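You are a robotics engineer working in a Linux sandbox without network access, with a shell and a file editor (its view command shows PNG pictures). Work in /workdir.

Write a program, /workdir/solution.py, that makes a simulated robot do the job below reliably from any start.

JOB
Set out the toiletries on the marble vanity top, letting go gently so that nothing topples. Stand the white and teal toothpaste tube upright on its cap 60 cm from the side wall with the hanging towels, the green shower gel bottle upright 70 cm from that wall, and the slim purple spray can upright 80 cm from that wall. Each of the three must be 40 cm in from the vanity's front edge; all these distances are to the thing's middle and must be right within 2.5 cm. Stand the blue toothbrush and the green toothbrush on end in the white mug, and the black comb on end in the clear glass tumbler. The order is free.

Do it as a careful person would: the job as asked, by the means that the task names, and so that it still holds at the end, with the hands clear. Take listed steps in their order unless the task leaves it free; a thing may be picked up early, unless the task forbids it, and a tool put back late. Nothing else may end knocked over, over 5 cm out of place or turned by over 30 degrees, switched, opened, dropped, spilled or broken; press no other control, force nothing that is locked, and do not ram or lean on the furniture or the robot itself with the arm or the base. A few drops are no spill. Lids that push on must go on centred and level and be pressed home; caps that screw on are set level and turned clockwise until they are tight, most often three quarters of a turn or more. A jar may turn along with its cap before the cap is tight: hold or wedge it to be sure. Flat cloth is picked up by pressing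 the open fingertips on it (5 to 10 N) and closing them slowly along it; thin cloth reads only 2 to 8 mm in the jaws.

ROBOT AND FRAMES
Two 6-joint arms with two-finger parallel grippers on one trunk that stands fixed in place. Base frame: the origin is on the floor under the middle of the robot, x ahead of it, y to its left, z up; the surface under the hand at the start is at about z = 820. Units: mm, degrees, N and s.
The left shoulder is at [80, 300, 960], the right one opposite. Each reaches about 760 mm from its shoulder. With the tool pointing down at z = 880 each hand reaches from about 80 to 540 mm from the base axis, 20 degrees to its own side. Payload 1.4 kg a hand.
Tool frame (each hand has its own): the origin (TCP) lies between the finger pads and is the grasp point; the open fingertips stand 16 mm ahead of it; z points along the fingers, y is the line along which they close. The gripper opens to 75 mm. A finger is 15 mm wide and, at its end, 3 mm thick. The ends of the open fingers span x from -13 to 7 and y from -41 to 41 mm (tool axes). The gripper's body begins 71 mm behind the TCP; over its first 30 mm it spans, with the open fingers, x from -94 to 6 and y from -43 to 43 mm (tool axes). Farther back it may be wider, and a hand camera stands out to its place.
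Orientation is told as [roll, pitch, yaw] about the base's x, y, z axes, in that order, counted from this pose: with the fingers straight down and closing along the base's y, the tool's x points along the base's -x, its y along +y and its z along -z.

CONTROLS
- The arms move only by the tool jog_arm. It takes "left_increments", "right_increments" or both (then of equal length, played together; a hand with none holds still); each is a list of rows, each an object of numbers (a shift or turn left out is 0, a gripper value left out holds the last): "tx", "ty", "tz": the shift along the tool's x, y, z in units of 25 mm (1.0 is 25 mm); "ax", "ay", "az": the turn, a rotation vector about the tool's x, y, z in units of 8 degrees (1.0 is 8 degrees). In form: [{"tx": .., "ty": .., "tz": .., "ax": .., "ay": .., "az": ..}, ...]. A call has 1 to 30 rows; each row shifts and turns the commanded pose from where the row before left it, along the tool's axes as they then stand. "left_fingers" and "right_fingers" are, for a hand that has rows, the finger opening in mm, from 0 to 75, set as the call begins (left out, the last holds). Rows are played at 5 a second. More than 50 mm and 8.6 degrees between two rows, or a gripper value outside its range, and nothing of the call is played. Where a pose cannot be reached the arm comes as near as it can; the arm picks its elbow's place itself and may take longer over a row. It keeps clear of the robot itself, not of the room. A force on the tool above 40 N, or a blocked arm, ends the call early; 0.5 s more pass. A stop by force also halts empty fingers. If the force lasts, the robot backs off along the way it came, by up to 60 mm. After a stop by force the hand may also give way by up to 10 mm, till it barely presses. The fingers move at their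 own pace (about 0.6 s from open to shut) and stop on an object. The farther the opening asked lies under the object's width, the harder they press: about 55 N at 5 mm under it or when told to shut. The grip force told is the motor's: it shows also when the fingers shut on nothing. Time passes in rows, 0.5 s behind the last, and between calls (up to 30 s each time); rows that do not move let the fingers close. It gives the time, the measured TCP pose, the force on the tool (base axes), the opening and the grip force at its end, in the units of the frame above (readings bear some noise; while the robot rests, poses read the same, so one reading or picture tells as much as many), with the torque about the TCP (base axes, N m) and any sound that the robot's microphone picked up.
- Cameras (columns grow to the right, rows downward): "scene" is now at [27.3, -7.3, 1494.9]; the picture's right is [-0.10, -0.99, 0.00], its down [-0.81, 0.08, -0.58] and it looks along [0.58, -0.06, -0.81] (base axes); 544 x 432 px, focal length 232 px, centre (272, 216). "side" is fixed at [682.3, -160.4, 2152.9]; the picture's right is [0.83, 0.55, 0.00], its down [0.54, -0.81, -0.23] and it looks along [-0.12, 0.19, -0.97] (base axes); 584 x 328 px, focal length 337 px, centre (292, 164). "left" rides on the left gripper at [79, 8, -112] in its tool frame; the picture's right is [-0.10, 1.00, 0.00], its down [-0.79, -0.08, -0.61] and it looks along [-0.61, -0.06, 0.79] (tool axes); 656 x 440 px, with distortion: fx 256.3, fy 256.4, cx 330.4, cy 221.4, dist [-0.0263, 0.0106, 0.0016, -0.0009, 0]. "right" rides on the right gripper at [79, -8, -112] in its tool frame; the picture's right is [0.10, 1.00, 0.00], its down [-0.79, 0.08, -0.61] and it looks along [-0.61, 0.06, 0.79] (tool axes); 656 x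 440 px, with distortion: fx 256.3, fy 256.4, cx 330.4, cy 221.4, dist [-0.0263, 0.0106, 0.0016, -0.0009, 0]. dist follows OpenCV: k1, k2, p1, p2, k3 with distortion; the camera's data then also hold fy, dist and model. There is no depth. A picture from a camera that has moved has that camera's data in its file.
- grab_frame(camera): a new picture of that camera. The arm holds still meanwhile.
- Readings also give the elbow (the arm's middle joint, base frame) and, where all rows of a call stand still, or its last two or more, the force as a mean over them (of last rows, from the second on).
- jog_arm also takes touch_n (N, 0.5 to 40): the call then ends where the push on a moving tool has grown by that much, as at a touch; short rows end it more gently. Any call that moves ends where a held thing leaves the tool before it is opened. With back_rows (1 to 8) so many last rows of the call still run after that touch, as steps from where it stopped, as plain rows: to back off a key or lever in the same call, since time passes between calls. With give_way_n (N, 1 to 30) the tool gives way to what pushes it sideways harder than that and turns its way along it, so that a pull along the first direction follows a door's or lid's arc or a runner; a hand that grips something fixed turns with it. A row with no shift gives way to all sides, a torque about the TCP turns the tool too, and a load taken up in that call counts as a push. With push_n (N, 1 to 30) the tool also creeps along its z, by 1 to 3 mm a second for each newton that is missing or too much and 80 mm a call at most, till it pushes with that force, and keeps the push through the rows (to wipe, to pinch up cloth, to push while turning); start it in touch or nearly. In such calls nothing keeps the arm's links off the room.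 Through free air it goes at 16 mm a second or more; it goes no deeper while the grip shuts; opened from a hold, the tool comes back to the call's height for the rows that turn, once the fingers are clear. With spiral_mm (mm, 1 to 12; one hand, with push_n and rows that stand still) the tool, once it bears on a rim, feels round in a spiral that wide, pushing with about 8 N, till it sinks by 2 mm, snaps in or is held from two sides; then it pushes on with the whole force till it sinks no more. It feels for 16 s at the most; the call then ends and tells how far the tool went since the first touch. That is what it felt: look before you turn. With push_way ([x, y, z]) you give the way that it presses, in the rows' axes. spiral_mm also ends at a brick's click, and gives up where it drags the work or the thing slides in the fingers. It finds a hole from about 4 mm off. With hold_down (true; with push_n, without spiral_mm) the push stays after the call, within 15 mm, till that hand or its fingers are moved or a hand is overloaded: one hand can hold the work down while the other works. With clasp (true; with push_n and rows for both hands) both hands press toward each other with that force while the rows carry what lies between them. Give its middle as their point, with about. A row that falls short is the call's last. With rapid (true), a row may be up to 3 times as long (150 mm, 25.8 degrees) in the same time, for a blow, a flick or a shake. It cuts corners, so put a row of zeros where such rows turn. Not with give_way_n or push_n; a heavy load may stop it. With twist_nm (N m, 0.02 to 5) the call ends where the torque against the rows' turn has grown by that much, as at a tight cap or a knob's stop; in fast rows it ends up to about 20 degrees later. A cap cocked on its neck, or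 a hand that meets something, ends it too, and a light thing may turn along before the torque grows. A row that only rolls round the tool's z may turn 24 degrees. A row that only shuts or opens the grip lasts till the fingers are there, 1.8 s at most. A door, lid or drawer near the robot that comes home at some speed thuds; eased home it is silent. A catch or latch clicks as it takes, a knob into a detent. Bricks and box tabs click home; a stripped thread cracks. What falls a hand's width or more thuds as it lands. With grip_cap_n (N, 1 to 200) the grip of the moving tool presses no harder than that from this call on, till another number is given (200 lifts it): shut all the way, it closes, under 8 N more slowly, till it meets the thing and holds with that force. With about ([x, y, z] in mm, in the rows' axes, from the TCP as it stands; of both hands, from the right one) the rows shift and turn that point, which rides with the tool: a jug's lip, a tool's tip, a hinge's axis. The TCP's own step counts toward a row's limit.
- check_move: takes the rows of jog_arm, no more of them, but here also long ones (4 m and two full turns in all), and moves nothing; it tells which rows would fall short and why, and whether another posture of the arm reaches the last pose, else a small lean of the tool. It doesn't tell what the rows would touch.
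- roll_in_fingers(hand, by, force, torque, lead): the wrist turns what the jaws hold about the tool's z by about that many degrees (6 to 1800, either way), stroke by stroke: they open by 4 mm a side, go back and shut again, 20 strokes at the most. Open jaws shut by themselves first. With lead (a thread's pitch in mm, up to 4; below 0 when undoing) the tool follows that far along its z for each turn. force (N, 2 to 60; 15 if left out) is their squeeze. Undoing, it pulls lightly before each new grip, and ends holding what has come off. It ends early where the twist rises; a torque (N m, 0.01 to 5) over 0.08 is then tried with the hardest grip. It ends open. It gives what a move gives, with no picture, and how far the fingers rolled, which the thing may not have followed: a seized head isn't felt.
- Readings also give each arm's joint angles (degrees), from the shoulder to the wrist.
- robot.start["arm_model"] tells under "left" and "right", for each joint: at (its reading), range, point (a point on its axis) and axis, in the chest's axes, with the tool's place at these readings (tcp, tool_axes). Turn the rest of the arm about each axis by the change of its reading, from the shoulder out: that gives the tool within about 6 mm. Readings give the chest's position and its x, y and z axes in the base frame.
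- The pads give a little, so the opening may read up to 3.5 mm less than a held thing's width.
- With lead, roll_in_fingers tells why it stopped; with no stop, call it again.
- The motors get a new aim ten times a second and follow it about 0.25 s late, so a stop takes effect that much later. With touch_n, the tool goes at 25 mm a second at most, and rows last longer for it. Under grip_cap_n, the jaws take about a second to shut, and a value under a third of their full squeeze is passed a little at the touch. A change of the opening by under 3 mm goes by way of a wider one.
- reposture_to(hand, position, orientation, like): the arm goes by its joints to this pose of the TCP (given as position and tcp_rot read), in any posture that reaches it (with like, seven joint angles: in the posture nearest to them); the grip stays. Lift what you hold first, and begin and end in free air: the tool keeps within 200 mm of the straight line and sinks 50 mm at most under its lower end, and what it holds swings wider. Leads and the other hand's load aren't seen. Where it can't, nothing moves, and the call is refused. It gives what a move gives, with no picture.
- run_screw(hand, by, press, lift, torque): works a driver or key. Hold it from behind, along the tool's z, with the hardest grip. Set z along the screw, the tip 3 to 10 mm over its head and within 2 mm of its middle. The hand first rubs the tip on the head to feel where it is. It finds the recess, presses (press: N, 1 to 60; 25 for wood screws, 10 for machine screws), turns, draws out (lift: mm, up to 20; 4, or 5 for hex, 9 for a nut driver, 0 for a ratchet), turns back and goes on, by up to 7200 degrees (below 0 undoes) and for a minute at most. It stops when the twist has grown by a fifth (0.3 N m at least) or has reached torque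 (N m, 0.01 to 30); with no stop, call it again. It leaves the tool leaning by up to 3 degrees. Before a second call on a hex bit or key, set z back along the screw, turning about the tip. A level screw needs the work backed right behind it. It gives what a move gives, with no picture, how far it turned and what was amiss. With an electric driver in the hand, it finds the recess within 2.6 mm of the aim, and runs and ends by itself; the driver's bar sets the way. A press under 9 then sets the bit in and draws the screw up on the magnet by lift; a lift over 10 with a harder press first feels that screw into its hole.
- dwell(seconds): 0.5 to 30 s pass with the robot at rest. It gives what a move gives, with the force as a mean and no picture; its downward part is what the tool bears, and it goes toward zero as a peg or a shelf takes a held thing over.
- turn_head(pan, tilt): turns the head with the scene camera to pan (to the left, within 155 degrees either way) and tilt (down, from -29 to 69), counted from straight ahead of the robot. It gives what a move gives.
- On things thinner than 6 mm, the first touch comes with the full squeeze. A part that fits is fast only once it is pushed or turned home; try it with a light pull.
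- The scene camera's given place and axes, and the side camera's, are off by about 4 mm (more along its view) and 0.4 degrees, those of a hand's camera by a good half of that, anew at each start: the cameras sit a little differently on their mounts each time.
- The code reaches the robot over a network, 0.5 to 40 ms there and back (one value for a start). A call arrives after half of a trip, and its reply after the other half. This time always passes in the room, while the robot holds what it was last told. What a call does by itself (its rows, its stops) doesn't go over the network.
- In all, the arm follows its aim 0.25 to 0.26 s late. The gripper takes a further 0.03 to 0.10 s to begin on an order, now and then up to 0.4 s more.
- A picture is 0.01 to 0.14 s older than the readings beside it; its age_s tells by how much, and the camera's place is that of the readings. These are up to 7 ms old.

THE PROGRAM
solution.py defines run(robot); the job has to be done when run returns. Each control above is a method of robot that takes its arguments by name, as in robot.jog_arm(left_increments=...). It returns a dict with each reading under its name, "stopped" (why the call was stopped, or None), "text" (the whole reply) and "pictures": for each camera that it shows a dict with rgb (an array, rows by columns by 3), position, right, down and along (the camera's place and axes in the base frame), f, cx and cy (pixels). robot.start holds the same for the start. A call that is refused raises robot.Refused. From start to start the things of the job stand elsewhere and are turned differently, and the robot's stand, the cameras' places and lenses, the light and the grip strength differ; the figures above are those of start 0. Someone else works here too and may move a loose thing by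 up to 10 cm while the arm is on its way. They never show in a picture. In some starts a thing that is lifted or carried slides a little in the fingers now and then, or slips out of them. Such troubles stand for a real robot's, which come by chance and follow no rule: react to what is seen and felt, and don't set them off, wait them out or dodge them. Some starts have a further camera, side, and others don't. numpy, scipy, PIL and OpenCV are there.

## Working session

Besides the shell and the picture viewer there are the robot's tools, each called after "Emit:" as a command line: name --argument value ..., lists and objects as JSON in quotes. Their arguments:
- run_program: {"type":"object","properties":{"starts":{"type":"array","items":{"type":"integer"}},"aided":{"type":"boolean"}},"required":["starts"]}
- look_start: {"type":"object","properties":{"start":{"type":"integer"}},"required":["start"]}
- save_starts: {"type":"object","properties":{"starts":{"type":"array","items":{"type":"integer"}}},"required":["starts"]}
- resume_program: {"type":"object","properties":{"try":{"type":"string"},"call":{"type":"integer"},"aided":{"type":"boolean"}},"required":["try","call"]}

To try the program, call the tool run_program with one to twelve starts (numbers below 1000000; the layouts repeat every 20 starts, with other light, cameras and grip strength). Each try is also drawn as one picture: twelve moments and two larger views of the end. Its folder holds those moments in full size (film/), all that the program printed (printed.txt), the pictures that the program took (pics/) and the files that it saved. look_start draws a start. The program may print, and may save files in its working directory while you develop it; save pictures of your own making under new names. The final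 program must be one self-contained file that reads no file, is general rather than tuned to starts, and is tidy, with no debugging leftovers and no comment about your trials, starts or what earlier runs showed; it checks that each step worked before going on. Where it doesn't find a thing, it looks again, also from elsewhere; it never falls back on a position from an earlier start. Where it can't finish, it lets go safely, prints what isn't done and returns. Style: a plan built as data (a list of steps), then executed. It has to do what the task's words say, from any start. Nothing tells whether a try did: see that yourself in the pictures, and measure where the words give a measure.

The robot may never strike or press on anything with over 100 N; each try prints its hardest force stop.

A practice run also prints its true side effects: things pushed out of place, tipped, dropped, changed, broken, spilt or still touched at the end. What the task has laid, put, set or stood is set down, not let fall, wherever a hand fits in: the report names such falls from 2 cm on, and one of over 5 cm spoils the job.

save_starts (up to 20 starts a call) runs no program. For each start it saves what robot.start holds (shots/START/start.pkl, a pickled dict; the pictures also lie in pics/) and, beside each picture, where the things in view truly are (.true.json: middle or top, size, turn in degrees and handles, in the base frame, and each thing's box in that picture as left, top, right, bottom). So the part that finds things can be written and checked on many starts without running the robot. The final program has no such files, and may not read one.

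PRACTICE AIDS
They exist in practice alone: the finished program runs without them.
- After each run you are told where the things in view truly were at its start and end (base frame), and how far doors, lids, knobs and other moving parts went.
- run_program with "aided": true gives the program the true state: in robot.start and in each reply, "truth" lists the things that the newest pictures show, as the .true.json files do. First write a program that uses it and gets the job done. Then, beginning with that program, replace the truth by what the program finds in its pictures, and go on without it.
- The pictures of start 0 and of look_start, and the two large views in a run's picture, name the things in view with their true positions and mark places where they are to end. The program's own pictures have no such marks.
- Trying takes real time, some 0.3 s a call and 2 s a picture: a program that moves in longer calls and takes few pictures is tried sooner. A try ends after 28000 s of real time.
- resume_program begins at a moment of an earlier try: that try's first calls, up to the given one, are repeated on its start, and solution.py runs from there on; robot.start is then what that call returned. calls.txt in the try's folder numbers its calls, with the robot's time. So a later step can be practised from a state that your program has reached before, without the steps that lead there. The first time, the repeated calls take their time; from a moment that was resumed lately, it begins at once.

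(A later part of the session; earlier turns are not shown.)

Emit:
run_program --starts '[428,442,451,455]' --aided true

```text
start 428: the program ran to its end; ended at 679 s after 531 calls; force stops 0; side effects: none; picture: runs/034_start428/film.png
truly, at the start (base frame, mm): shower gel bottle middle [516.0, 360.0, 908.0], turned 0.0 degrees; vanity top top [730.0, 430.0, 820.0], turned -90.0 degrees; hair spray can middle [484.0, 242.0, 897.0], turned 92.0 degrees; toothpaste tube middle [422.0, 377.0, 902.0], turned -132.0 degrees; toothbrush middle [370.0, 172.0, 828.0], turned -90.0 degrees; mug middle [499.0, 58.0, 867.0], turned 75.0 degrees; toothbrush middle [300.0, 172.0, 828.0], turned -90.0 degrees; comb middle [307.0, -35.0, 822.0], turned 68.0 degrees; tumbler middle [457.0, -219.0, 866.0], turned 5.0 degrees; right vanity drawer middle [366.0, -328.0, 732.0], slid to 0.0 (shut 0.0, open 300.0); left vanity drawer middle [368.0, 660.0, 733.0], slid to 0.0 (shut 0.0, open 220.0); nail brush middle [550.0, 602.0, 837.0], turned -90.0 degrees; shower gel bottle flip lid middle [516.0, 360.0, 1000.0], turned to -0.0 degrees (shut 0.0, open 150.0); middle vanity drawer middle [367.0, 210.0, 733.0], slid to 0.0 (shut 0.0, open 300.0); lid middle [484.0, 242.0, 964.0], turned 92.0 degrees
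truly, at the end (base frame, mm): shower gel bottle middle [664.0, 204.0, 908.0], turned -98.0 degrees; vanity top top [730.0, 430.0, 820.0], turned -90.0 degrees; hair spray can middle [661.0, 105.0, 897.0], turned 82.0 degrees; toothpaste tube middle [667.0, 308.0, 902.0], turned -66.0 degrees; toothbrush middle [367.0, 172.0, 828.0], turned -91.0 degrees; mug middle [499.0, 58.0, 867.0], turned 75.0 degrees; toothbrush middle [300.0, 172.0, 828.0], turned -90.0 degrees; comb middle [307.0, -35.0, 822.0], turned 68.0 degrees; tumbler middle [457.0, -219.0, 866.0], turned 5.0 degrees; right vanity drawer middle [366.0, -328.0, 732.0], slid to 0.0 (shut 0.0, open 300.0); middle vanity drawer middle [367.0, 210.0, 733.0], slid to 0.0 (shut 0.0, open 300.0)
truly, parts that move: right vanity drawer slides from 0 (shut) to 300 (open) mm: 0 at the start, 0 to 0 on the way, 0 at the end; left vanity drawer slides from 0 (shut) to 220 (open) mm: 0 at the start, 0 to 0 on the way, 0 at the end; shower gel bottle flip lid turns from 0 (shut) to 150 (open) degrees: -0 at the start, -0 to -0 on the way, -0 at the end; middle vanity drawer slides from 0 (shut) to 300 (open) mm: 0 at the start, 0 to 0 on the way, 0 at the end; fan switch turns from -5 (shut) to 5 (open) degrees: -5 at the start, -5 to -5 on the way, -5 at the end; light switch turns from -5 (shut) to 5 (open) degrees: 5 at the start, 5 to 5 on the way, 5 at the end; tap lever turns from 0 (shut) to 24 (open) degrees: -0 at the start, -0 to -0 on the way, -0 at the end; tap temperature collar turns from -45 (shut) to 45 (open) degrees: -0 at the start, -0 to -0 on the way, -0 at the end
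Trouble with the spray can: tipped on purpose.
Trouble with the toothpaste tube: tipped on purpose.
Trouble with the shower gel: tipped on purpose.
All six things are in their places.

start 442: the program ran to its end; ended at 947 s after 793 calls; force stops 0; side effects: shower gel tipped; deodorant tipped; toothpaste tube tipped; picture: runs/034_start442/film.png
truly, at the start (base frame, mm): shower gel bottle middle [664.0, 374.0, 908.0], turned 0.0 degrees; vanity top top [880.0, 480.0, 820.0], turned -90.0 degrees; hair spray can middle [642.0, 201.0, 897.0], turned -147.0 degrees; toothpaste tube middle [482.0, 431.0, 902.0], turned 28.0 degrees; toothbrush middle [533.0, 162.0, 828.0], turned -59.0 degrees; mug middle [613.0, 8.0, 867.0], turned 4.0 degrees; toothbrush middle [450.0, 159.0, 828.0], turned -90.0 degrees; comb middle [443.0, -77.0, 822.0], turned 74.0 degrees; tumbler middle [577.0, -228.0, 866.0], turned -43.0 degrees; right vanity drawer middle [516.0, -278.0, 732.0], slid to 0.0 (shut 0.0, open 300.0); left vanity drawer middle [518.0, 710.0, 733.0], slid to 0.0 (shut 0.0, open 220.0); door lever middle [125.0, -619.0, 972.0], turned to -0.0 degrees (shut 0.0, open 35.0); full flush button middle [-44.0, 837.0, 705.0], slid to -0.0 (shut 0.0, open 6.0); half flush button middle [-66.0, 837.0, 705.0], slid to -0.0 (shut 0.0, open 6.0); nail brush middle [700.0, 589.0, 837.0], turned -90.0 degrees; middle vanity drawer middle [517.0, 260.0, 733.0], slid to 0.0 (shut 0.0, open 300.0)
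truly, at the end (base frame, mm): shower gel bottle middle [721.0, 411.0, 841.0], turned -72.0 degrees; vanity top top [880.0, 480.0, 820.0], turned -90.0 degrees; hair spray can middle [755.0, 185.0, 844.0], turned -124.0 degrees; toothpaste tube middle [531.0, 398.0, 831.0], turned -18.0 degrees; toothbrush middle [533.0, 162.0, 828.0], turned -59.0 degrees; mug middle [613.0, 8.0, 867.0], turned 4.0 degrees; toothbrush middle [450.0, 159.0, 828.0], turned -90.0 degrees; comb middle [443.0, -77.0, 822.0], turned 74.0 degrees; tumbler middle [577.0, -228.0, 866.0], turned -43.0 degrees; door lever middle [125.0, -619.0, 972.0], turned to -0.0 degrees (shut 0.0, open 35.0); light switch middle [389.0, -590.0, 1392.0], turned to 5.0 degrees (shut -5.0, open 5.0); middle vanity drawer middle [517.0, 260.0, 733.0], slid to 0.0 (shut 0.0, open 300.0); right vanity drawer middle [516.0, -278.0, 732.0], slid to 0.0 (shut 0.0, open 300.0); fan switch middle [427.0, -590.0, 1392.0], turned to -5.0 degrees (shut -5.0, open 5.0)
truly, parts that move: right vanity drawer slides from 0 (shut) to 300 (open) mm: 0 at the start, 0 to 0 on the way, 0 at the end; left vanity drawer slides from 0 (shut) to 220 (open) mm: 0 at the start, 0 to 0 on the way, 0 at the end; door lever turns from 0 (shut) to 35 (open) degrees: -0 at the start, -0 to -0 on the way, -0 at the end; full flush button slides from 0 (shut) to 6 (open) mm: -0 at the start, -0 to -0 on the way, -0 at the end; half flush button slides from 0 (shut) to 6 (open) mm: -0 at the start, -0 to -0 on the way, -0 at the end; middle vanity drawer slides from 0 (shut) to 300 (open) mm: 0 at the start, 0 to 0 on the way, 0 at the end; shower gel bottle flip lid turns from 0 (shut) to 150 (open) degrees: -0 at the start, -0 to -0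 on the way, 0 at the end; light switch turns from -5 (shut) to 5 (open) degrees: 5 at the start, 5 to 5 on the way, 5 at the end
Trouble with the spray can: tipped on purpose.
Trouble with the shower gel: tipped on purpose.
Trouble with the toothpaste tube: tipped on purpose.
Trouble with the toothpaste tube: the toothpaste tube cannot be set down as it is held now.
Trouble with the toothpaste tube: the toothpaste tube cannot be set down as it is held now.
Trouble with the toothpaste tube: the toothpaste tube cannot be set down as it is held now.
Trouble with the toothpaste tube: the toothpaste tube is no longer as it was seen.
Not done: toothpaste tube, spray can, shower gel.

start 451: the program ran to its end; ended at 639 s after 488 calls; force stops 0; side effects: deodorant tipped; picture: runs/034_start451/film.png
truly, at the start (base frame, mm): shower gel bottle middle [694.0, 317.0, 908.0], turned 0.0 degrees; vanity top top [780.0, 480.0, 820.0], turned -90.0 degrees; hair spray can middle [470.0, 119.0, 897.0], turned 91.0 degrees; toothpaste tube middle [526.0, 308.0, 902.0], turned -97.0 degrees; toothbrush middle [420.0, 58.0, 828.0], turned -90.0 degrees; mug middle [504.0, -36.0, 867.0], turned 102.0 degrees; toothbrush middle [350.0, 58.0, 828.0], turned -90.0 degrees; comb middle [351.0, -180.0, 822.0], turned -111.0 degrees; tumbler middle [497.0, -289.0, 866.0], turned 105.0 degrees; right vanity drawer middle [416.0, -278.0, 732.0], slid to 0.0 (shut 0.0, open 300.0); middle vanity drawer middle [417.0, 260.0, 733.0], slid to 0.0 (shut 0.0, open 300.0); lid middle [470.0, 119.0, 964.0], turned 91.0 degrees; nail brush middle [600.0, 488.0, 837.0], turned -90.0 degrees; shower gel bottle flip lid middle [694.0, 317.0, 1000.0], turned to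 -0.0 degrees (shut 0.0, open 150.0); left vanity drawer middle [418.0, 710.0, 733.0], slid to 0.0 (shut 0.0, open 220.0)
truly, at the end (base frame, mm): shower gel bottle middle [707.0, 249.0, 908.0], turned 94.0 degrees; vanity top top [780.0, 480.0, 820.0], turned -90.0 degrees; hair spray can middle [793.0, 489.0, 844.0], turned -109.0 degrees; toothpaste tube middle [713.0, 348.0, 902.0], turned 87.0 degrees; toothbrush middle [420.0, 58.0, 828.0], turned -90.0 degrees; mug middle [504.0, -36.0, 867.0], turned 102.0 degrees; toothbrush middle [350.0, 58.0, 828.0], turned -90.0 degrees; comb middle [351.0, -180.0, 822.0], turned -111.0 degrees; tumbler middle [497.0, -289.0, 866.0], turned 105.0 degrees; door lever middle [25.0, -619.0, 972.0], turned to -0.0 degrees (shut 0.0, open 35.0); right vanity drawer middle [416.0, -278.0, 732.0], slid to 0.0 (shut 0.0, open 300.0); middle vanity drawer middle [417.0, 260.0, 733.0], slid to 0.0 (shut 0.0, open 300.0)
truly, parts that move: right vanity drawer slides from 0 (shut) to 300 (open) mm: 0 at the start, 0 to 0 on the way, 0 at the end; middle vanity drawer slides from 0 (shut) to 300 (open) mm: 0 at the start, 0 to 0 on the way, 0 at the end; shower gel bottle flip lid turns from 0 (shut) to 150 (open) degrees: -0 at the start, -0 to -0 on the way, -0 at the end; left vanity drawer slides from 0 (shut) to 220 (open) mm: 0 at the start, 0 to 0 on the way, 0 at the end; door lever turns from 0 (shut) to 35 (open) degrees: -0 at the start, -0 to -0 on the way, -0 at the end; light switch turns from -5 (shut) to 5 (open) degrees: 5 at the start, 5 to 5 on the way, 5 at the end; fan switch turns from -5 (shut) to 5 (open) degrees: -5 at the start, -5 to -5 on the way, -5 at the end
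Trouble with the shower gel: tipped on purpose.
Trouble with the spray can: tipped on purpose.
Not done: spray can.

start 455: the program ran to its end; ended at 888 s after 659 calls; force stops 0; side effects: none; picture: runs/034_start455/film.png
truly, at the start (base frame, mm): shower gel bottle middle [599.0, 318.0, 908.0], turned 0.0 degrees; vanity top top [780.0, 480.0, 820.0], turned -90.0 degrees; hair spray can middle [525.0, 67.0, 897.0], turned 163.0 degrees; toothpaste tube middle [399.0, 394.0, 902.0], turned 11.0 degrees; toothbrush middle [417.0, 138.0, 828.0], turned 128.0 degrees; mug middle [496.0, -83.0, 867.0], turned -9.0 degrees; toothbrush middle [320.0, 120.0, 828.0], turned -90.0 degrees; comb middle [320.0, -100.0, 822.0], turned -90.0 degrees; tumbler middle [418.0, -226.0, 866.0], turned -28.0 degrees; middle vanity drawer middle [417.0, 260.0, 733.0], slid to 0.0 (shut 0.0, open 300.0); right vanity drawer middle [416.0, -278.0, 732.0], slid to 0.0 (shut 0.0, open 300.0); shower gel bottle flip lid middle [599.0, 318.0, 1000.0], turned to -0.0 degrees (shut 0.0, open 150.0); lid middle [525.0, 67.0, 964.0], turned 163.0 degrees; nail brush middle [570.0, 550.0, 837.0], turned -90.0 degrees; door lever middle [25.0, -619.0, 972.0], turned to -0.0 degrees (shut 0.0, open 35.0); left vanity drawer middle [418.0, 710.0, 733.0], slid to 0.0 (shut 0.0, open 220.0)
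truly, at the end (base frame, mm): shower gel bottle middle [709.0, 247.0, 908.0], turned 78.0 degrees; vanity top top [780.0, 480.0, 820.0], turned -90.0 degrees; hair spray can middle [704.0, 148.0, 897.0], turned 65.0 degrees; toothpaste tube middle [720.0, 347.0, 902.0], turned 95.0 degrees; toothbrush middle [363.0, 115.0, 828.0], turned 110.0 degrees; mug middle [496.0, -83.0, 867.0], turned -9.0 degrees; toothbrush middle [320.0, 120.0, 828.0], turned -90.0 degrees; comb middle [320.0, -100.0, 822.0], turned -90.0 degrees; tumbler middle [418.0, -226.0, 866.0], turned -28.0 degrees; door lever middle [25.0, -619.0, 972.0], turned to -0.0 degrees (shut 0.0, open 35.0); right vanity drawer middle [416.0, -278.0, 732.0], slid to 0.0 (shut 0.0, open 300.0); middle vanity drawer middle [417.0, 260.0, 733.0], slid to 0.0 (shut 0.0, open 300.0)
truly, parts that move: middle vanity drawer slides from 0 (shut) to 300 (open) mm: 0 at the start, 0 to 0 on the way, 0 at the end; right vanity drawer slides from 0 (shut) to 300 (open) mm: 0 at the start, 0 to 0 on the way, 0 at the end; shower gel bottle flip lid turns from 0 (shut) to 150 (open) degrees: -0 at the start, -0 to -0 on the way, -0 at the end; door lever turns from 0 (shut) to 35 (open) degrees: -0 at the start, -0 to -0 on the way, -0 at the end; left vanity drawer slides from 0 (shut) to 220 (open) mm: 0 at the start, 0 to 0 on the way, 0 at the end; light switch turns from -5 (shut) to 5 (open) degrees: 5 at the start, 5 to 5 on the way, 5 at the end; fan switch turns from -5 (shut) to 5 (open) degrees: -5 at the start, -5 to -5 on the way, -5 at the end; tap lever turns from 0 (shut) to 24 (open) degrees: -0 at the start, -0 to -0 on the way, -0 at the end
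Trouble with the shower gel: tipped on purpose.
Trouble with the toothpaste tube: tipped on purpose.
Trouble with the spray can: tipped on purpose.
Trouble with the spray can: the spray can does not show where it should be.
All six things are in their places.
```

```bash
cd /workdir/runs; for s in 442 455; do echo == $s; grep -v "room\|handle\[\|all\[[0-9]*\] *$\|doubtful\|last\[" 034_start$s/log.txt | sed -n '/TIP tooth/,$p' | sed 's/  */ /g' | cut -c1-135 | head -42; done; echo; grep "TIP\|all\[.*spr\|MOVE spray" 034_start451/log.txt | cut -c1-140
```

```text
== 442
 365 #259 TIP toothpaste tube 543,445,860 1
 377 #272 lower True miss 1,0,-4 0,-1,0 lag 2,1,7 F 1,0,3
 381 #275 PRINT Trouble with the toothpaste tube: tipped on purpose.
 435 #319 all[15] too -3,-1,2 t98/97
 435 #319 MOVE toothpaste tube left 17/29 526,384,837 17/78 -> 519,427,837 62/78 None
 459 #326 near[17] tooth v2 err -3,-3,2 t98/97 q66 s1.3 d3
 471 #339 lower True miss 0,0,0 0,0,0 lag 3,1,25 F -2,0,9
 474 #341 grasp 40.9 z836
 488 #358 grip[19] tooth v2 err 0,4,-3 t93/96 was -1,-1,2 t98/96
 503 #376 lower True miss 1,-1,-7 1,0,0 lag 2,-1,17 F -7,-2,5
 513 #386 near[20] tooth v2 err 1,-5,2 t98/97 q63 s1.2 d9
 513 #386 MOVE toothpaste tube left 7/-4 531,393,836 89/64 -> 784,345,902 11/16 None
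 527 #394 near[21] tooth v2 err -2,1,2 t98/97 q73 s1.0 d7
 543 #412 lower True miss 1,0,2 -1,1,0 lag 4,-2,23 F 4,-3,7
 546 #414 grasp 45.3 z837
 551 #421 PRINT Trouble with the toothpaste tube: the toothpaste tube cannot be set down as it is held now.
 560 #432 grip[23] tooth v2 err -3,2,3 t98/97 was -2,0,3 t98/97
 572 #447 lower True miss 1,1,0 0,1,0 lag 4,-1,20 F -2,-1,5
 581 #456 near[24] tooth v2 err -3,2,2 t98/97 q74 s1.0 d4
 598 #471 MOVE toothpaste tube left 20/32 525,405,836 66/78 -> 462,412,836 66/78 None
 615 #478 near[26] tooth v2 err -2,4,2 t98/97 q87 s1.0 d3
 626 #491 lower True miss -1,1,1 0,0,0 lag 2,-2,27 F 1,-2,8
 629 #493 grasp 43.2 z836
 641 #507 grip[28] tooth v2 err -6,10,2 t97/91 was -4,5,2 t98/91
 656 #526 lower True miss 1,2,0 0,1,0 lag 5,0,27 F -7,-1,9
 666 #536 near[29] tooth v2 err -2,5,2 t98/97 q86 s1.0 d6
 666 #536 MOVE toothpaste tube left 11/-2 472,396,836 92/64 -> 784,345,902 11/16 None
 674 #543 near[30] tooth v2 err -3,3,2 t98/97 q73 s1.0 d2
 687 #556 lower True miss 0,1,2 0,1,0 lag 2,0,27 F 0,-2,9
 690 #558 grasp 45.3 z836
 695 #566 PRINT Trouble with the toothpaste tube: the toothpaste tube cannot be set down as it is held now.
 702 #574 grip[32] tooth v2 err -4,2,3 t97/94 was -4,3,3 t98/94
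 713 #588 lower True miss 1,2,0 -1,1,0 lag 5,-1,24 F -2,-1,9
 724 #598 near[33] tooth v2 err -2,3,2 t98/97 q75 s1.0 d1
 741 #613 MOVE toothpaste tube left 12/-2 473,399,836 94/64 -> 784,345,902 11/16 None
 755 #620 near[35] tooth v2 err -2,3,2 t98/97 q73 s1.0 d3
 768 #633 lower True miss 0,1,2 -1,1,0 lag 5,-1,25 F 1,-2,8
 771 #635 grasp 45.3 z837
 776 #643 PRINT Trouble with the toothpaste tube: the toothpaste tube cannot be set down as it is held now.
 782 #650 grip[37] tooth v2 err -4,2,2 t97/93 was -4,2,3 t98/94
 794 #664 lower True miss 1,1,-1 -1,1,0 lag 5,0,21 F 3,-1,7
 803 #673 near[38] tooth v2 err -3,1,2 t98/97 q76 s0.9 d1
== 455
 247 #163 TIP toothpaste tube 495,404,860 1
 258 #175 lower True miss 3,1,-3 -1,-1,0 lag 2,0,5 F 0,-2,3
 262 #178 PRINT Trouble with the toothpaste tube: tipped on purpose.
 317 #222 all[10] too -3,-4,2 t98/97
 317 #222 MOVE shower gel left 4/12 618,224,841 40/72 -> 695,246,909 -4/16 None
 356 #229 near[12] showe v2 err -4,-2,-1 t90/89 q64 s0.8 d6
 367 #238 lower False miss -1,1,-1 1,0,0 lag -1,0,-6 F 8,-3,1
 369 #239 grasp 64.2 z838
 384 #253 grip[14] showe v2 err -6,-2,-1 y-1 was -7,-1,-4 y-1
 396 #267 lower True miss 4,0,-2 0,-2,0 lag -1,1,-2 F -2,0,-2
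 408 #277 near[15] showe v2 err -3,-2,0 y-1 q76 s1.3 d4
 408 #277 MOVE spray can left 24/31 528,63,931 -30/14 -> 698,145,931 -5/14 None
 419 #286 near[16] spray v3 err -2,-5,0 q61 s2.5 d3
 428 #294 near[17] spray v3 err -3,-5,0 q59 s2.2 d0
 442 #304 grasp 46.4 z930
 447 #310 TIP spray can 554,110,860 -1
 459 #323 lower True miss 2,-1,1 1,-1,1 lag 3,0,13 F -3,-1,2
 463 #326 PRINT Trouble with the spray can: tipped on purpose.
 518 #370 all[19] spr -5,3,-1 t90/90 | blu 0,-2,-3 h-1,-2,1
 518 #370 all[20] sho -1,-4,0 y7
 518 #370 MOVE spray can left 5/13 385,125,843 107/74 -> 489,163,843 62/74 None
 554 #377 near[21] spray v2 NONE None
 554 #377 PRINT Trouble with the spray can: the spray can does not show where it should be.
 571 #392 all[22] sho -8,-3,0 y24
 571 #392 MOVE spray can left 5/11 378,136,843 108/74 -> 495,99,843 63/74 None
 594 #399 near[23] spray v2 err -9,3,-1 t90/90 q63 s1.0 d1
 605 #410 lower False miss 1,0,0 -1,-1,0 lag 2,1,4 F 0,0,1
 608 #411 grasp 47.5 z841
 620 #426 grip[25] spray v2 err -1,8,-3 t90/90 was 1,5,-3 t90/90
 631 #439 lower True miss 2,0,-3 -1,1,0 lag 3,0,12 F 5,-5,4
 641 #448 near[26] spray v2 err -3,6,-1 t90/90 q59 s0.8 d8
 641 #448 MOVE toothpaste tube left 23/34 440,337,836 46/81 -> 495,338,836 91/81 None
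 670 #455 near[27] tooth v2 err -3,-4,2 t98/97 q61 s1.3 d4
 685 #471 lower True miss -1,1,-5 0,0,0 lag 0,3,15 F 2,-1,10
 689 #473 grasp 43.2 z832
 703 #488 grip[29] tooth v2 err 0,-2,-4 t99/96 was -2,-3,1 t98/96
 715 #503 lower True miss 0,0,-7 0,0,0 lag 1,1,19 F -3,-2,9
 726 #513 near[30] tooth v2 err 3,-5,2 t98/97 q62 s1.2 d7
 726 #513 MOVE toothpaste tube left 16/22 499,322,836 92/65 -> 693,345,902 4/16 None
 743 #521 near[31] tooth v2 err -4,1,2 t98/97 q71 s1.0 d9
 759 #538 lower True miss 0,1,-5 0,0,0 lag 2,3,15 F -1,-1,7
 763 #540 grasp 46.3 z831

  58 #47    all[0] sho -1,0,0 y-5 | spr -2,0,0 | too 0,-2,0 y-3 | mug 0,0,0 y-102 | tum 2,1,0 | nai 3,1,0 y11 | com 2,1,0 a0 | gre -1,0,-3 h
 122 #76 TIP shower gel 743,327,860 1
 296 #205 MOVE spray can left 24/38 470,117,931 -22/14 -> 703,147,931 -13/14 None
 334 #232 TIP spray can 576,156,860 0
 407 #293    all[14] spr 5,0,-1 t90/90
```

```bash
cd /workdir; ls; ls src dev runs | head -100; wc -l src/*.py
```

```text
dev
pics
runs
shots
solution.py
solution_v1.py.bak
solution_v2.py.bak
src
src_bak_010
src_bak_020
src_bak_027
start0
dev:
again.py
aided.py
armlib.py
build.py
calib0.py
calib1.py
chk.py
e1.py
ed.py
edges0.py
exp1.py
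hull.py
kin0.py
lib.py
liftexp.py
listall.py
log.py
manh.py
mock.py
mont.py
par.sh
res.py
sol.py
surveyonly.py
t_armerr.py
t_calib.py
t_comb.py
t_cup.py
t_cup2.py
t_cup3.py
t_cup4.py
t_dir.py
t_dir2.py
t_dir3.py
t_dir4.py
t_find.py
t_fits.py
t_lie.py
t_line.py
t_low.py
t_map.py
t_mem.py
t_moves.py
t_near.py
t_plan.py
t_room.py
t_seek.py
t_tmp.py
t_top.py
t_tube.py
tip.py
truthlib.py

runs:
002_start0
003_start0
003_start12
003_start4
004_start2
005_start0
006_start20
006_start23
007_start21
007_start25
007_start26
007_start27
007_start28
007_start31
007_start33
007_start34
008_start20
008_start41
009_start49
009_start55
010_start42
010_start50
010_start56
010_start57
011_start57
012_start57
013_start62
013_start63
013_start65
013_start66
013_start76
013_start78
014_start62
014_start63
014_start66
014_start76
015_start63
016_start62
017_start62
017_start63
017_start80
017_start87
018_start81
018_start84
018_start85
  216 src/a_head.py
  264 src/b_arm.py
  146 src/c_view.py
   86 src/d_calib.py
  170 src/e_world.py
  369 src/f_fit.py
   31 src/f_z_eyes.py
  231 src/g_plan.py
  387 src/h_work.py
 1900 total
```

```bash
cd /workdir; cat src/h_work.py
```

```text
# ---------------------------------------------------------------- doing the job

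WALL_LOOKS = [(55, 35), (35, 40)]               # the head's pan and tilt
TOP_LOOKS = [(25, 48), (-22, 50), (3, 48)]
OTHER_LOOKS = [(70, 28), (-5, 62)]
NOTICEABLE = 16.0                               # a shift that is more than the error of a look from afar
MOST_TRANSFERS = 40
MOST_TRIES = 8                                  # with one thing
MOST_SLIDE = 30.0                               # of a thing between the fingers
FAR_VANTAGES = (130, 100, 170), (100, 130, 165)     # how far behind and above a grip the hand goes to look
NEAR_VANTAGES = (100, 125), (25, 45, 70)


class Worker:
    """Does the job's steps one by one, and checks each."""

    def __init__(self, robot):
        self.arms = [Arm(robot, "left"), Arm(robot, "right")]
        self.eyes = Eyes(robot, self.arms)
        self.planners = [Planner(self.arms), Planner(self.arms, bold=True)]
        self.world = None
        self.grip = None                        # the tool's pose in the frame of the thing that it holds
        self.tries = Counter()

    # -------- looking

    def get_bearings(self):
        """Parks the arms, calibrates them and the head, measures the vanity and finds the things."""
        views = [self.eyes.from_head(*look) for look in WALL_LOOKS]
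        for arm in self.arms:
            arm.follow([moved(arm.pose, 95 * UP), arm.rest])
        views += [self.eyes.from_head(*look) for look in TOP_LOOKS]
        self.eyes.head_error = calibrate_head(views)
        if not self.measure_vanity(views):
            self.arms[0].follow([self.arms[0].tucked_in])
            views += [self.eyes.from_head(*look) for look in WALL_LOOKS + OTHER_LOOKS]
            if not self.measure_vanity(views):
                raise Trouble("the vanity's front edge or the wall with the towels is not to be seen")
        for arm in self.arms:
            own = self.tour(arm)
            calibrate_arm(arm, own)
            views += own
        self.measure_vanity(views)
        for name, pose in find_anywhere(views, self.world, THINGS).items():
            self.note(views, name, pose)
        if len(self.world.things) < len(THINGS):
            self.survey()

    def tour(self, arm):
        """Views of the top from a hand that goes round high above it, and back to rest."""
        s = arm.sign
        poses = [arm.tucked_in, shift(330, 210 * s, 1110) @ pointing(-40 * s, 35), shift(380, 330 * s, 1140) @ pointing(0, 15)]
        if s > 0:
            beside_wall = shift(self.world.front + 60, self.world.left_wall - 300, 1080)
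            poses += [beside_wall @ pointing(55, 48), moved(beside_wall, (-100, 0, 0)) @ pointing(50, 60)]
        views = []
        for pose in poses + [arm.rest]:
            arm.follow([pose])
            views.append(self.eyes.from_hand(arm))
        return views

    def measure_vanity(self, views):
        """Finds the front edge and the side walls. Tells whether the views show enough of them."""
        front = find_edge(views, 0, 1, (150, 550), (-400, 600))
        left = front and find_edge(views, 1, -1, (650, 1300), (front + 30, front + 600))
        if left:
            self.world = World(front, left, find_edge(views, 1, 1, (-1000, -450), (front + 20, front + 400)) or -480)
        return bool(left)

    def survey(self):
        """Parks the arms and checks where everything is. What is not plainly in its place is sought from all round."""
        self.park(*self.arms)
        views = [self.eyes.from_head(*look) for look in TOP_LOOKS] + [self.eyes.from_hand(arm) for arm in self.arms]
        if self.confirm(views, THINGS):
            views += [view for arm in self.arms for view in self.tour(arm)]
            self.seek(views, self.confirm(views, THINGS))
        self.seek(views, [step.thing for step in JOB if self.is_done(step)])    # white on white may pass for what it is not

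    def seek(self, views, names):
        """Searches the whole top for things, and the cups that they are meant for. Only a much better fit counts."""
        found = find_anywhere(views, self.world, names)
        for name in names:
            before, cup = self.fit_in_place(views, name), self.world.cup_of(name)
            finds = [judged(sights_of(views, self.world, name), name, found[name])] if name in found else []
            for step in JOB:
                if step.thing == name and step.cup in self.world.things and not cup:
                    dropped = find_in_cup(views, self.world, name, step.cup, shift())
                    finds += [dropped] * bool(dropped.quality > 3 * LEAST_QUALITY)
            best = max(finds, key=lambda find: find.score, default=None)
            if best and best.score > 1.2 * before.score + 0.7 * bool(cup):
                self.note(views, name, best.pose)
            elif before.quality < LEAST_QUALITY and SHAPES[name].grips:
                self.world = self.world.without(name)

    def note(self, views, name, pose):
        """Takes down the pose of a thing that is found anew."""
        self.world = self.world.with_thing(name, pose)
        if name == "mug":
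            self.world = self.world.with_thing(name, turn_to_handle(views, self.world))

    def fit_in_place(self, views, name):
        """The best fit of a thing where it should be."""
        pose, cup = self.world.things.get(name), self.world.cup_of(name)
        if pose is None:
            return Find(None, 0.0, 0.0)
        if cup:
            return find_in_cup(views, self.world, name, cup, pose)
        return refine_resting(sights_of(views, self.world, name), name, rested(name, pose), trust=0.1)

    def confirm(self, views, names):
        """Refines the poses of things that show where they should be. Gives the names of the others."""
        doubtful = []
        for name in names:
            find = self.fit_in_place(views, name)
            if find.quality > LEAST_QUALITY:
                self.world = self.world.with_thing(name, find.pose)
            else:
                doubtful.append(name)
        return doubtful

    def locate(self, name, views):
        """Finds a thing at or near its last known pose. Gives its pose."""
        before = self.world.things[name]
        find = find_near(views, self.world, name, before)
        if find is None:
            raise Trouble(f"the {name} does not show where it should be")
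        self.world = self.world.with_thing(name, find.pose)
        if distance(before, find.pose) > NOTICEABLE:
            self.note(views, name, find.pose)
        return self.world.things[name]

    def look_at(self, arm, name):
        """Views of a thing from a hand close by, and from elsewhere."""
        return [self.eyes.from_hand(arm), *self.eyes.from_elsewhere(arm, middle_of(name, self.world.things[name]))]

    def look_at_load(self, arm, name):
        """Sees how the hand holds a thing now. Gives the views."""
        self.check_grip(arm, name)
        self.world = self.world.with_thing(name, arm.pose @ inverse(self.grip))
        views = self.look_at(arm, name)
        self.grip = find_grip(views, self.world, name, arm.pose, self.grip)
        self.world = self.world.with_thing(name, arm.pose @ inverse(self.grip))
        return views

    def has_moved(self, name, views):
        find = find_near(views, self.world, name, self.world.things[name])
        return find is not None and distance(find.pose, self.world.things[name]) > NOTICEABLE

    # -------- moving

    def surroundings(self, arm, held):
        """What the arm must mind besides the world: the thing that it holds, which may have slid, and the other arm."""
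        return {"held": held and np.vstack(carry(inverse(self.grip) @ shift(z=[0, -MOST_SLIDE]), surface_of(held))),
                "others": [link for other in self.arms if other is not arm for link in other.links(other.pose)]}

    def travel(self, arm, target, held=None):
        """Goes to a pose by a clear way; held names what the hand carries."""
        upright = bool(held) and lean_of(arm.pose @ inverse(self.grip)) < 15 and lean_of(target @ inverse(self.grip)) < 5
        for _ in range(3):
            path = find_path(self.world.without(held), arm, arm.pose, target, arm.opening, upright, **self.surroundings(arm, held))
            if path and arm.follow(path):
                return
        raise Trouble(f"no clear way for the {arm.side} arm")

    def park(self, *arms):
        for arm in arms:
            if distance(arm.pose, arm.rest) > 40:
                self.travel(arm, arm.rest)

    def go_to_vantage(self, arm, tool, held=None, vantages=FAR_VANTAGES):
        """Goes behind and above a tool pose, to where the hand's camera takes in what stands there, past what it holds."""
        back, up, pitch, aside, beside = grid(*vantages, (50, 42, 60), (0, -20, 20), (-120, 120) if held else [0])
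        heading = turn("z", bearing(tool[:3, 2]) + aside)
        poses = shift(*place_of(tool)) @ heading @ shift(-back, beside, up) @ pointing(0, pitch)
        room = self.world.without(held).clearance(arm, poses, arm.opening, **self.surroundings(arm, held))
        room = np.minimum(room, 4 * arm.leeway(poses))
        merit = np.minimum(room, ENOUGH_ROOM) + 8 * arm.sees(poses, np.array([*place_of(tool)[:2], TOP - 25]))
        if room[merit.argmax()] > 5:
            self.travel(arm, poses[merit.argmax()], held)

    def back_off(self, arm, name):
        """Draws the open hand straight back from a thing, as far as there is room."""
        way = arm.pose @ shift(z=-np.linspace(0.2, 1, 5) * standoff_from(self.world.things[name]))
        room = self.world.without(name).clearance(arm, way, arm.opening, meeting=dict.fromkeys([*SHAPES, "top"], FREELY))
        arm.settle(way[max(np.cumprod(room > -3).sum() - 1, 0)], within=12)

    # -------- picking and placing

    def find_as_planned(self, move):
        """Looks at the thing that is to be taken, and gives its pose."""
        pose = self.locate(move.thing, self.look_at(move.arm, move.thing))
        tool, planned = pose @ move.grip, move.start @ move.grip
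        if distance(tool, planned) > 18 or np.linalg.norm(turn_between(tool, planned)) > (25 if stands(pose) else 10):
            raise Trouble(f"the {move.thing} is no longer as it was seen")
        return pose

    def check_unmoved(self, arm, name, tool):
        """A last look from right before a thing: is it still between the fingers, and does a brush's neck show there?"""
        pose, sights = self.world.things[name], sights_of([self.eyes.from_hand(arm)], self.world, name)
        find = refine_resting(sights, name, pose, trust=0.03)
        if find.quality < 2 * LEAST_QUALITY or abs((inverse(tool) @ find.pose @ inverse(pose) @ tool)[1, 3]) > 10:
            raise Trouble(f"the {name} is no longer before the fingers")
        if SHAPES[name].bristles:
            turned = refine_resting(sights, name, rested(name, find.pose @ shift(z=2 * mark_of(name)) @ turn("x", 180)), trust=0.03)
            if turned.score - find.score > 0.2 * (turned.seen - find.seen) + 0.03:
                self.world = self.world.with_thing(name, turned.pose)
                raise Trouble(f"the {name} lies the other way round")

    def grasp_standing(self, move):
        arm, name = move.arm, move.thing
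        for vantages in (FAR_VANTAGES, NEAR_VANTAGES):
            self.go_to_vantage(arm, move.start @ move.grip, vantages=vantages)
            pose = self.find_as_planned(move)
        tool = moved(move.start @ move.grip, place_of(pose) - place_of(move.start))
        self.travel(arm, tool @ shift(z=-STANDOFF))
        arm.settle(tool @ shift(z=-STANDOFF), within=6)
        arm.settle(tool @ shift(z=-58), within=3)
        self.check_unmoved(arm, name, tool)
        arm.settle(tool)
        arm.grasp(SHAPES[name].force)

    def grasp_lying(self, move):
        arm, name = move.arm, move.thing
        before = move.start @ move.grip @ shift(z=-standoff_from(move.start))
        self.travel(arm, before)
        arm.settle(before, within=6)
        tool = self.find_as_planned(move) @ move.grip
        slant = abs(tool[2, 1]) * arm.opening / 2
        arm.settle(moved(tool, (12 + slant) * UP))
        self.check_unmoved(arm, name, tool)
        if arm.lower(tool, 14 if tool[2, 3] < TOP + FINGERTIP + 3 else 0):
            arm.relax(press=9)
        arm.grasp(SHAPES[name].force, slant)

    def take(self, move):
        """Looks at a thing on the way to it, grasps it and lifts it."""
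        arm, name = move.arm, move.thing
        self.world = self.world.with_thing(name, move.start)
        arm.set_fingers(opening_for(name, move.grip))
        (self.grasp_standing if stands(move.start) else self.grasp_lying)(move)
        grip = inverse(self.world.things[name]) @ arm.pose
        self.grip = grip @ shift(y=(inverse(grip) @ shift(z=grip[2, 3]))[1, 3])
        self.check_grip(arm, name)
        arm.lift(LIFT, heavy=SHAPES[name].stands)
        self.check_grip(arm, name)

    def holds(self, arm, name):
        width = width_between_fingers(name, self.grip)
        return max(0.35 * width - 3, 1.0) < arm.opening < width + 14

    def check_grip(self, arm, name):
        if not self.holds(arm, name):
            raise Trouble(f"the fingers stand at {arm.opening:.0f} mm and do not hold the {name}")

    def go_over(self, arm, name, goals, goal):
        above = moved(goal, goals.height_to_clear * UP) @ self.grip
        if distance(arm.pose, above) > 12 or np.linalg.norm(turn_between(arm.pose, above)) > 5:
            self.travel(arm, above, name)
        sagging = np.clip(above[2, 3] - arm.pose[2, 3], 0, LIFT / 3)        # to rise from rest may stall a loaded arm
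        arm.settle(moved(above, -sagging * UP), within=2.5)
        self.check_grip(arm, name)

    def line_up(self, arm, name, goals, goal):
        """Brings a thing that lay over its goal, and sees that grip and cup are as thought. Gives the goal."""
        cup_unsure = bool(goals.cup)
        for attempt in range(5):
            if cup_unsure:
                self.go_to_vantage(arm, goal @ self.grip, name)
                views = self.look_at_load(arm, name)
                self.locate(goals.cup, views)
                self.confirm(views, self.world.contents(goals.cup))
                goal = self.best_goal(arm, name, goals)
            self.go_over(arm, name, goals, goal)
            grip, views = self.grip, self.look_at_load(arm, name)
            cup_unsure = goals.cup and attempt < 2 and self.has_moved(goals.cup, views)
            if not cup_unsure and distance(grip, self.grip) < 9 and np.linalg.norm(turn_between(grip, self.grip)) < 6:
                return goal
            goal = self.best_goal(arm, name, goals)
        raise Trouble(f"the {name} or its goal does not keep still")

    def best_goal(self, arm, name, goals):
        for planner in self.planners:
            if best := planner.best_goal(self.world, arm, name, self.grip, goals):
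                return best[0]
        raise Trouble(f"the {name} cannot be set down as it is held now")

    def put(self, move, goals):
        """Carries a held thing to its goal, sets it down by feel and lets go. One that has slid is down sooner."""
        arm, name = move.arm, move.thing
        goal = self.best_goal(arm, name, goals)
        for too_high in (12, 22, 35) if goals.cup else (45,):
            if not stands(move.start):
                goal = self.line_up(arm, name, goals, goal)
            self.go_over(arm, name, goals, goal)
            if not arm.lower(goal @ self.grip, 1.5 * MOST_SLIDE):
                raise Trouble(f"the {name} meets nothing to stand on")
            self.check_grip(arm, name)
            if arm.pose[2, 3] - (goal @ self.grip)[2, 3] < too_high:
                return self.let_go(arm, name, goals.cup)
            arm.lift(goals.height_to_clear + (goal @ self.grip)[2, 3] - arm.pose[2, 3], heavy=SHAPES[name].stands)
        raise Trouble(f"the {name} meets something before it is down")

    def let_go(self, arm, name, cup=None):
        """Opens the hand gently, draws it back and looks how the thing has come to rest."""
        pose, opening = arm.pose @ inverse(self.grip), opening_for(name, self.grip, cup)
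        arm.relax()
        arm.set_fingers(arm.opening + 6, SHAPES[name].force, rows=3)
        arm.set_fingers(opening, rows=3)
        tool, self.grip, self.world = arm.pose, None, self.world.with_thing(name, pose)
        self.back_off(arm, name)
        if stands(pose):
            self.go_to_vantage(arm, tool)
        views = self.look_at(arm, name)
        if not cup:
            self.locate(name, views)
        elif self.confirm(views, self.world.contents(cup)):
            raise Trouble(f"the {name} does not show plainly in the {cup}")

    def recover(self, move):
        """Frees the hand: what it still holds is set down where there is room, at best where it came from."""
        arm, name = move.arm, move.thing
        if self.grip is not None:
            self.world = self.world.with_thing(name, move.start)
            for goals in [goals_as(move.start), *goals_aside(self.world, name, 12)]:
                if self.grip is not None and self.holds(arm, name):
                    with suppress(Trouble):
                        self.put(move, goals)
        if self.grip is not None:
            if self.holds(arm, name):
                arm.lower(moved(arm.pose, (TOP - arm.pose[2, 3]) * UP), 0)
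            self.world = self.world.with_thing(name, rested(name, arm.pose @ inverse(self.grip)))
            self.grip = None
            arm.set_fingers(opening_for(name, move.grip))
        if distance(arm.pose, self.world.things[name] @ move.grip) < STANDOFF:
            self.back_off(arm, name)

    def carry_out(self, move):
        self.tries[move.thing] += 1
        try:
            self.park(*(arm for arm in self.arms if arm is not move.arm))
            self.take(move)
            self.put(move, move.goals)
        except Trouble as trouble:
            print(f"Trouble with the {move.thing}: {trouble}.")
            with suppress(Trouble):
                self.recover(move)
            self.survey()

    # -------- the job

    def is_done(self, step, within=TOLERANCE):
        if step.cup:
            return self.world.cup_of(step.thing) == step.cup
        pose = self.world.things.get(step.thing)
        return pose is not None and stands(pose) and np.abs(place_of(pose) - self.world.spot(step))[:2].max() < within

    def can_try(self, step):
        """Whether a step is still to be done and can be; a thing that stands only just within the limit gets another go."""
        tries, known = self.tries[step.thing], all(name in self.world.things for name in (step.thing, step.cup) if name)
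        return (known and tries < MOST_TRIES and not self.world.cup_of(step.thing)
                and not self.is_done(step, 0.7 * TOLERANCE if tries < 3 else TOLERANCE))

    def work_through(self, steps):
        """Does what is left of the steps, until a fresh look at the whole top shows nothing more to do."""
        surveyed = False
        for _ in range(MOST_TRANSFERS):
            left = [step for step in steps if self.can_try(step)]
            move = next(filter(None, (planner.next_transfer(self.world, left) for planner in self.planners)), None)
            if move:
                self.carry_out(move)
            elif surveyed:
                return
            else:
                self.survey()
            surveyed = not move
        self.park(*self.arms)


def run(robot):
    worker = Worker(robot)
    try:
        worker.get_bearings()
        worker.work_through(JOB)
    except Trouble as trouble:
        print(f"Stopped: {trouble}.")
    left = [step.thing for step in JOB if worker.world is None or not worker.is_done(step)]
    print("Not done: " + ", ".join(left) + "." if left else "All six things are in their places.")
```

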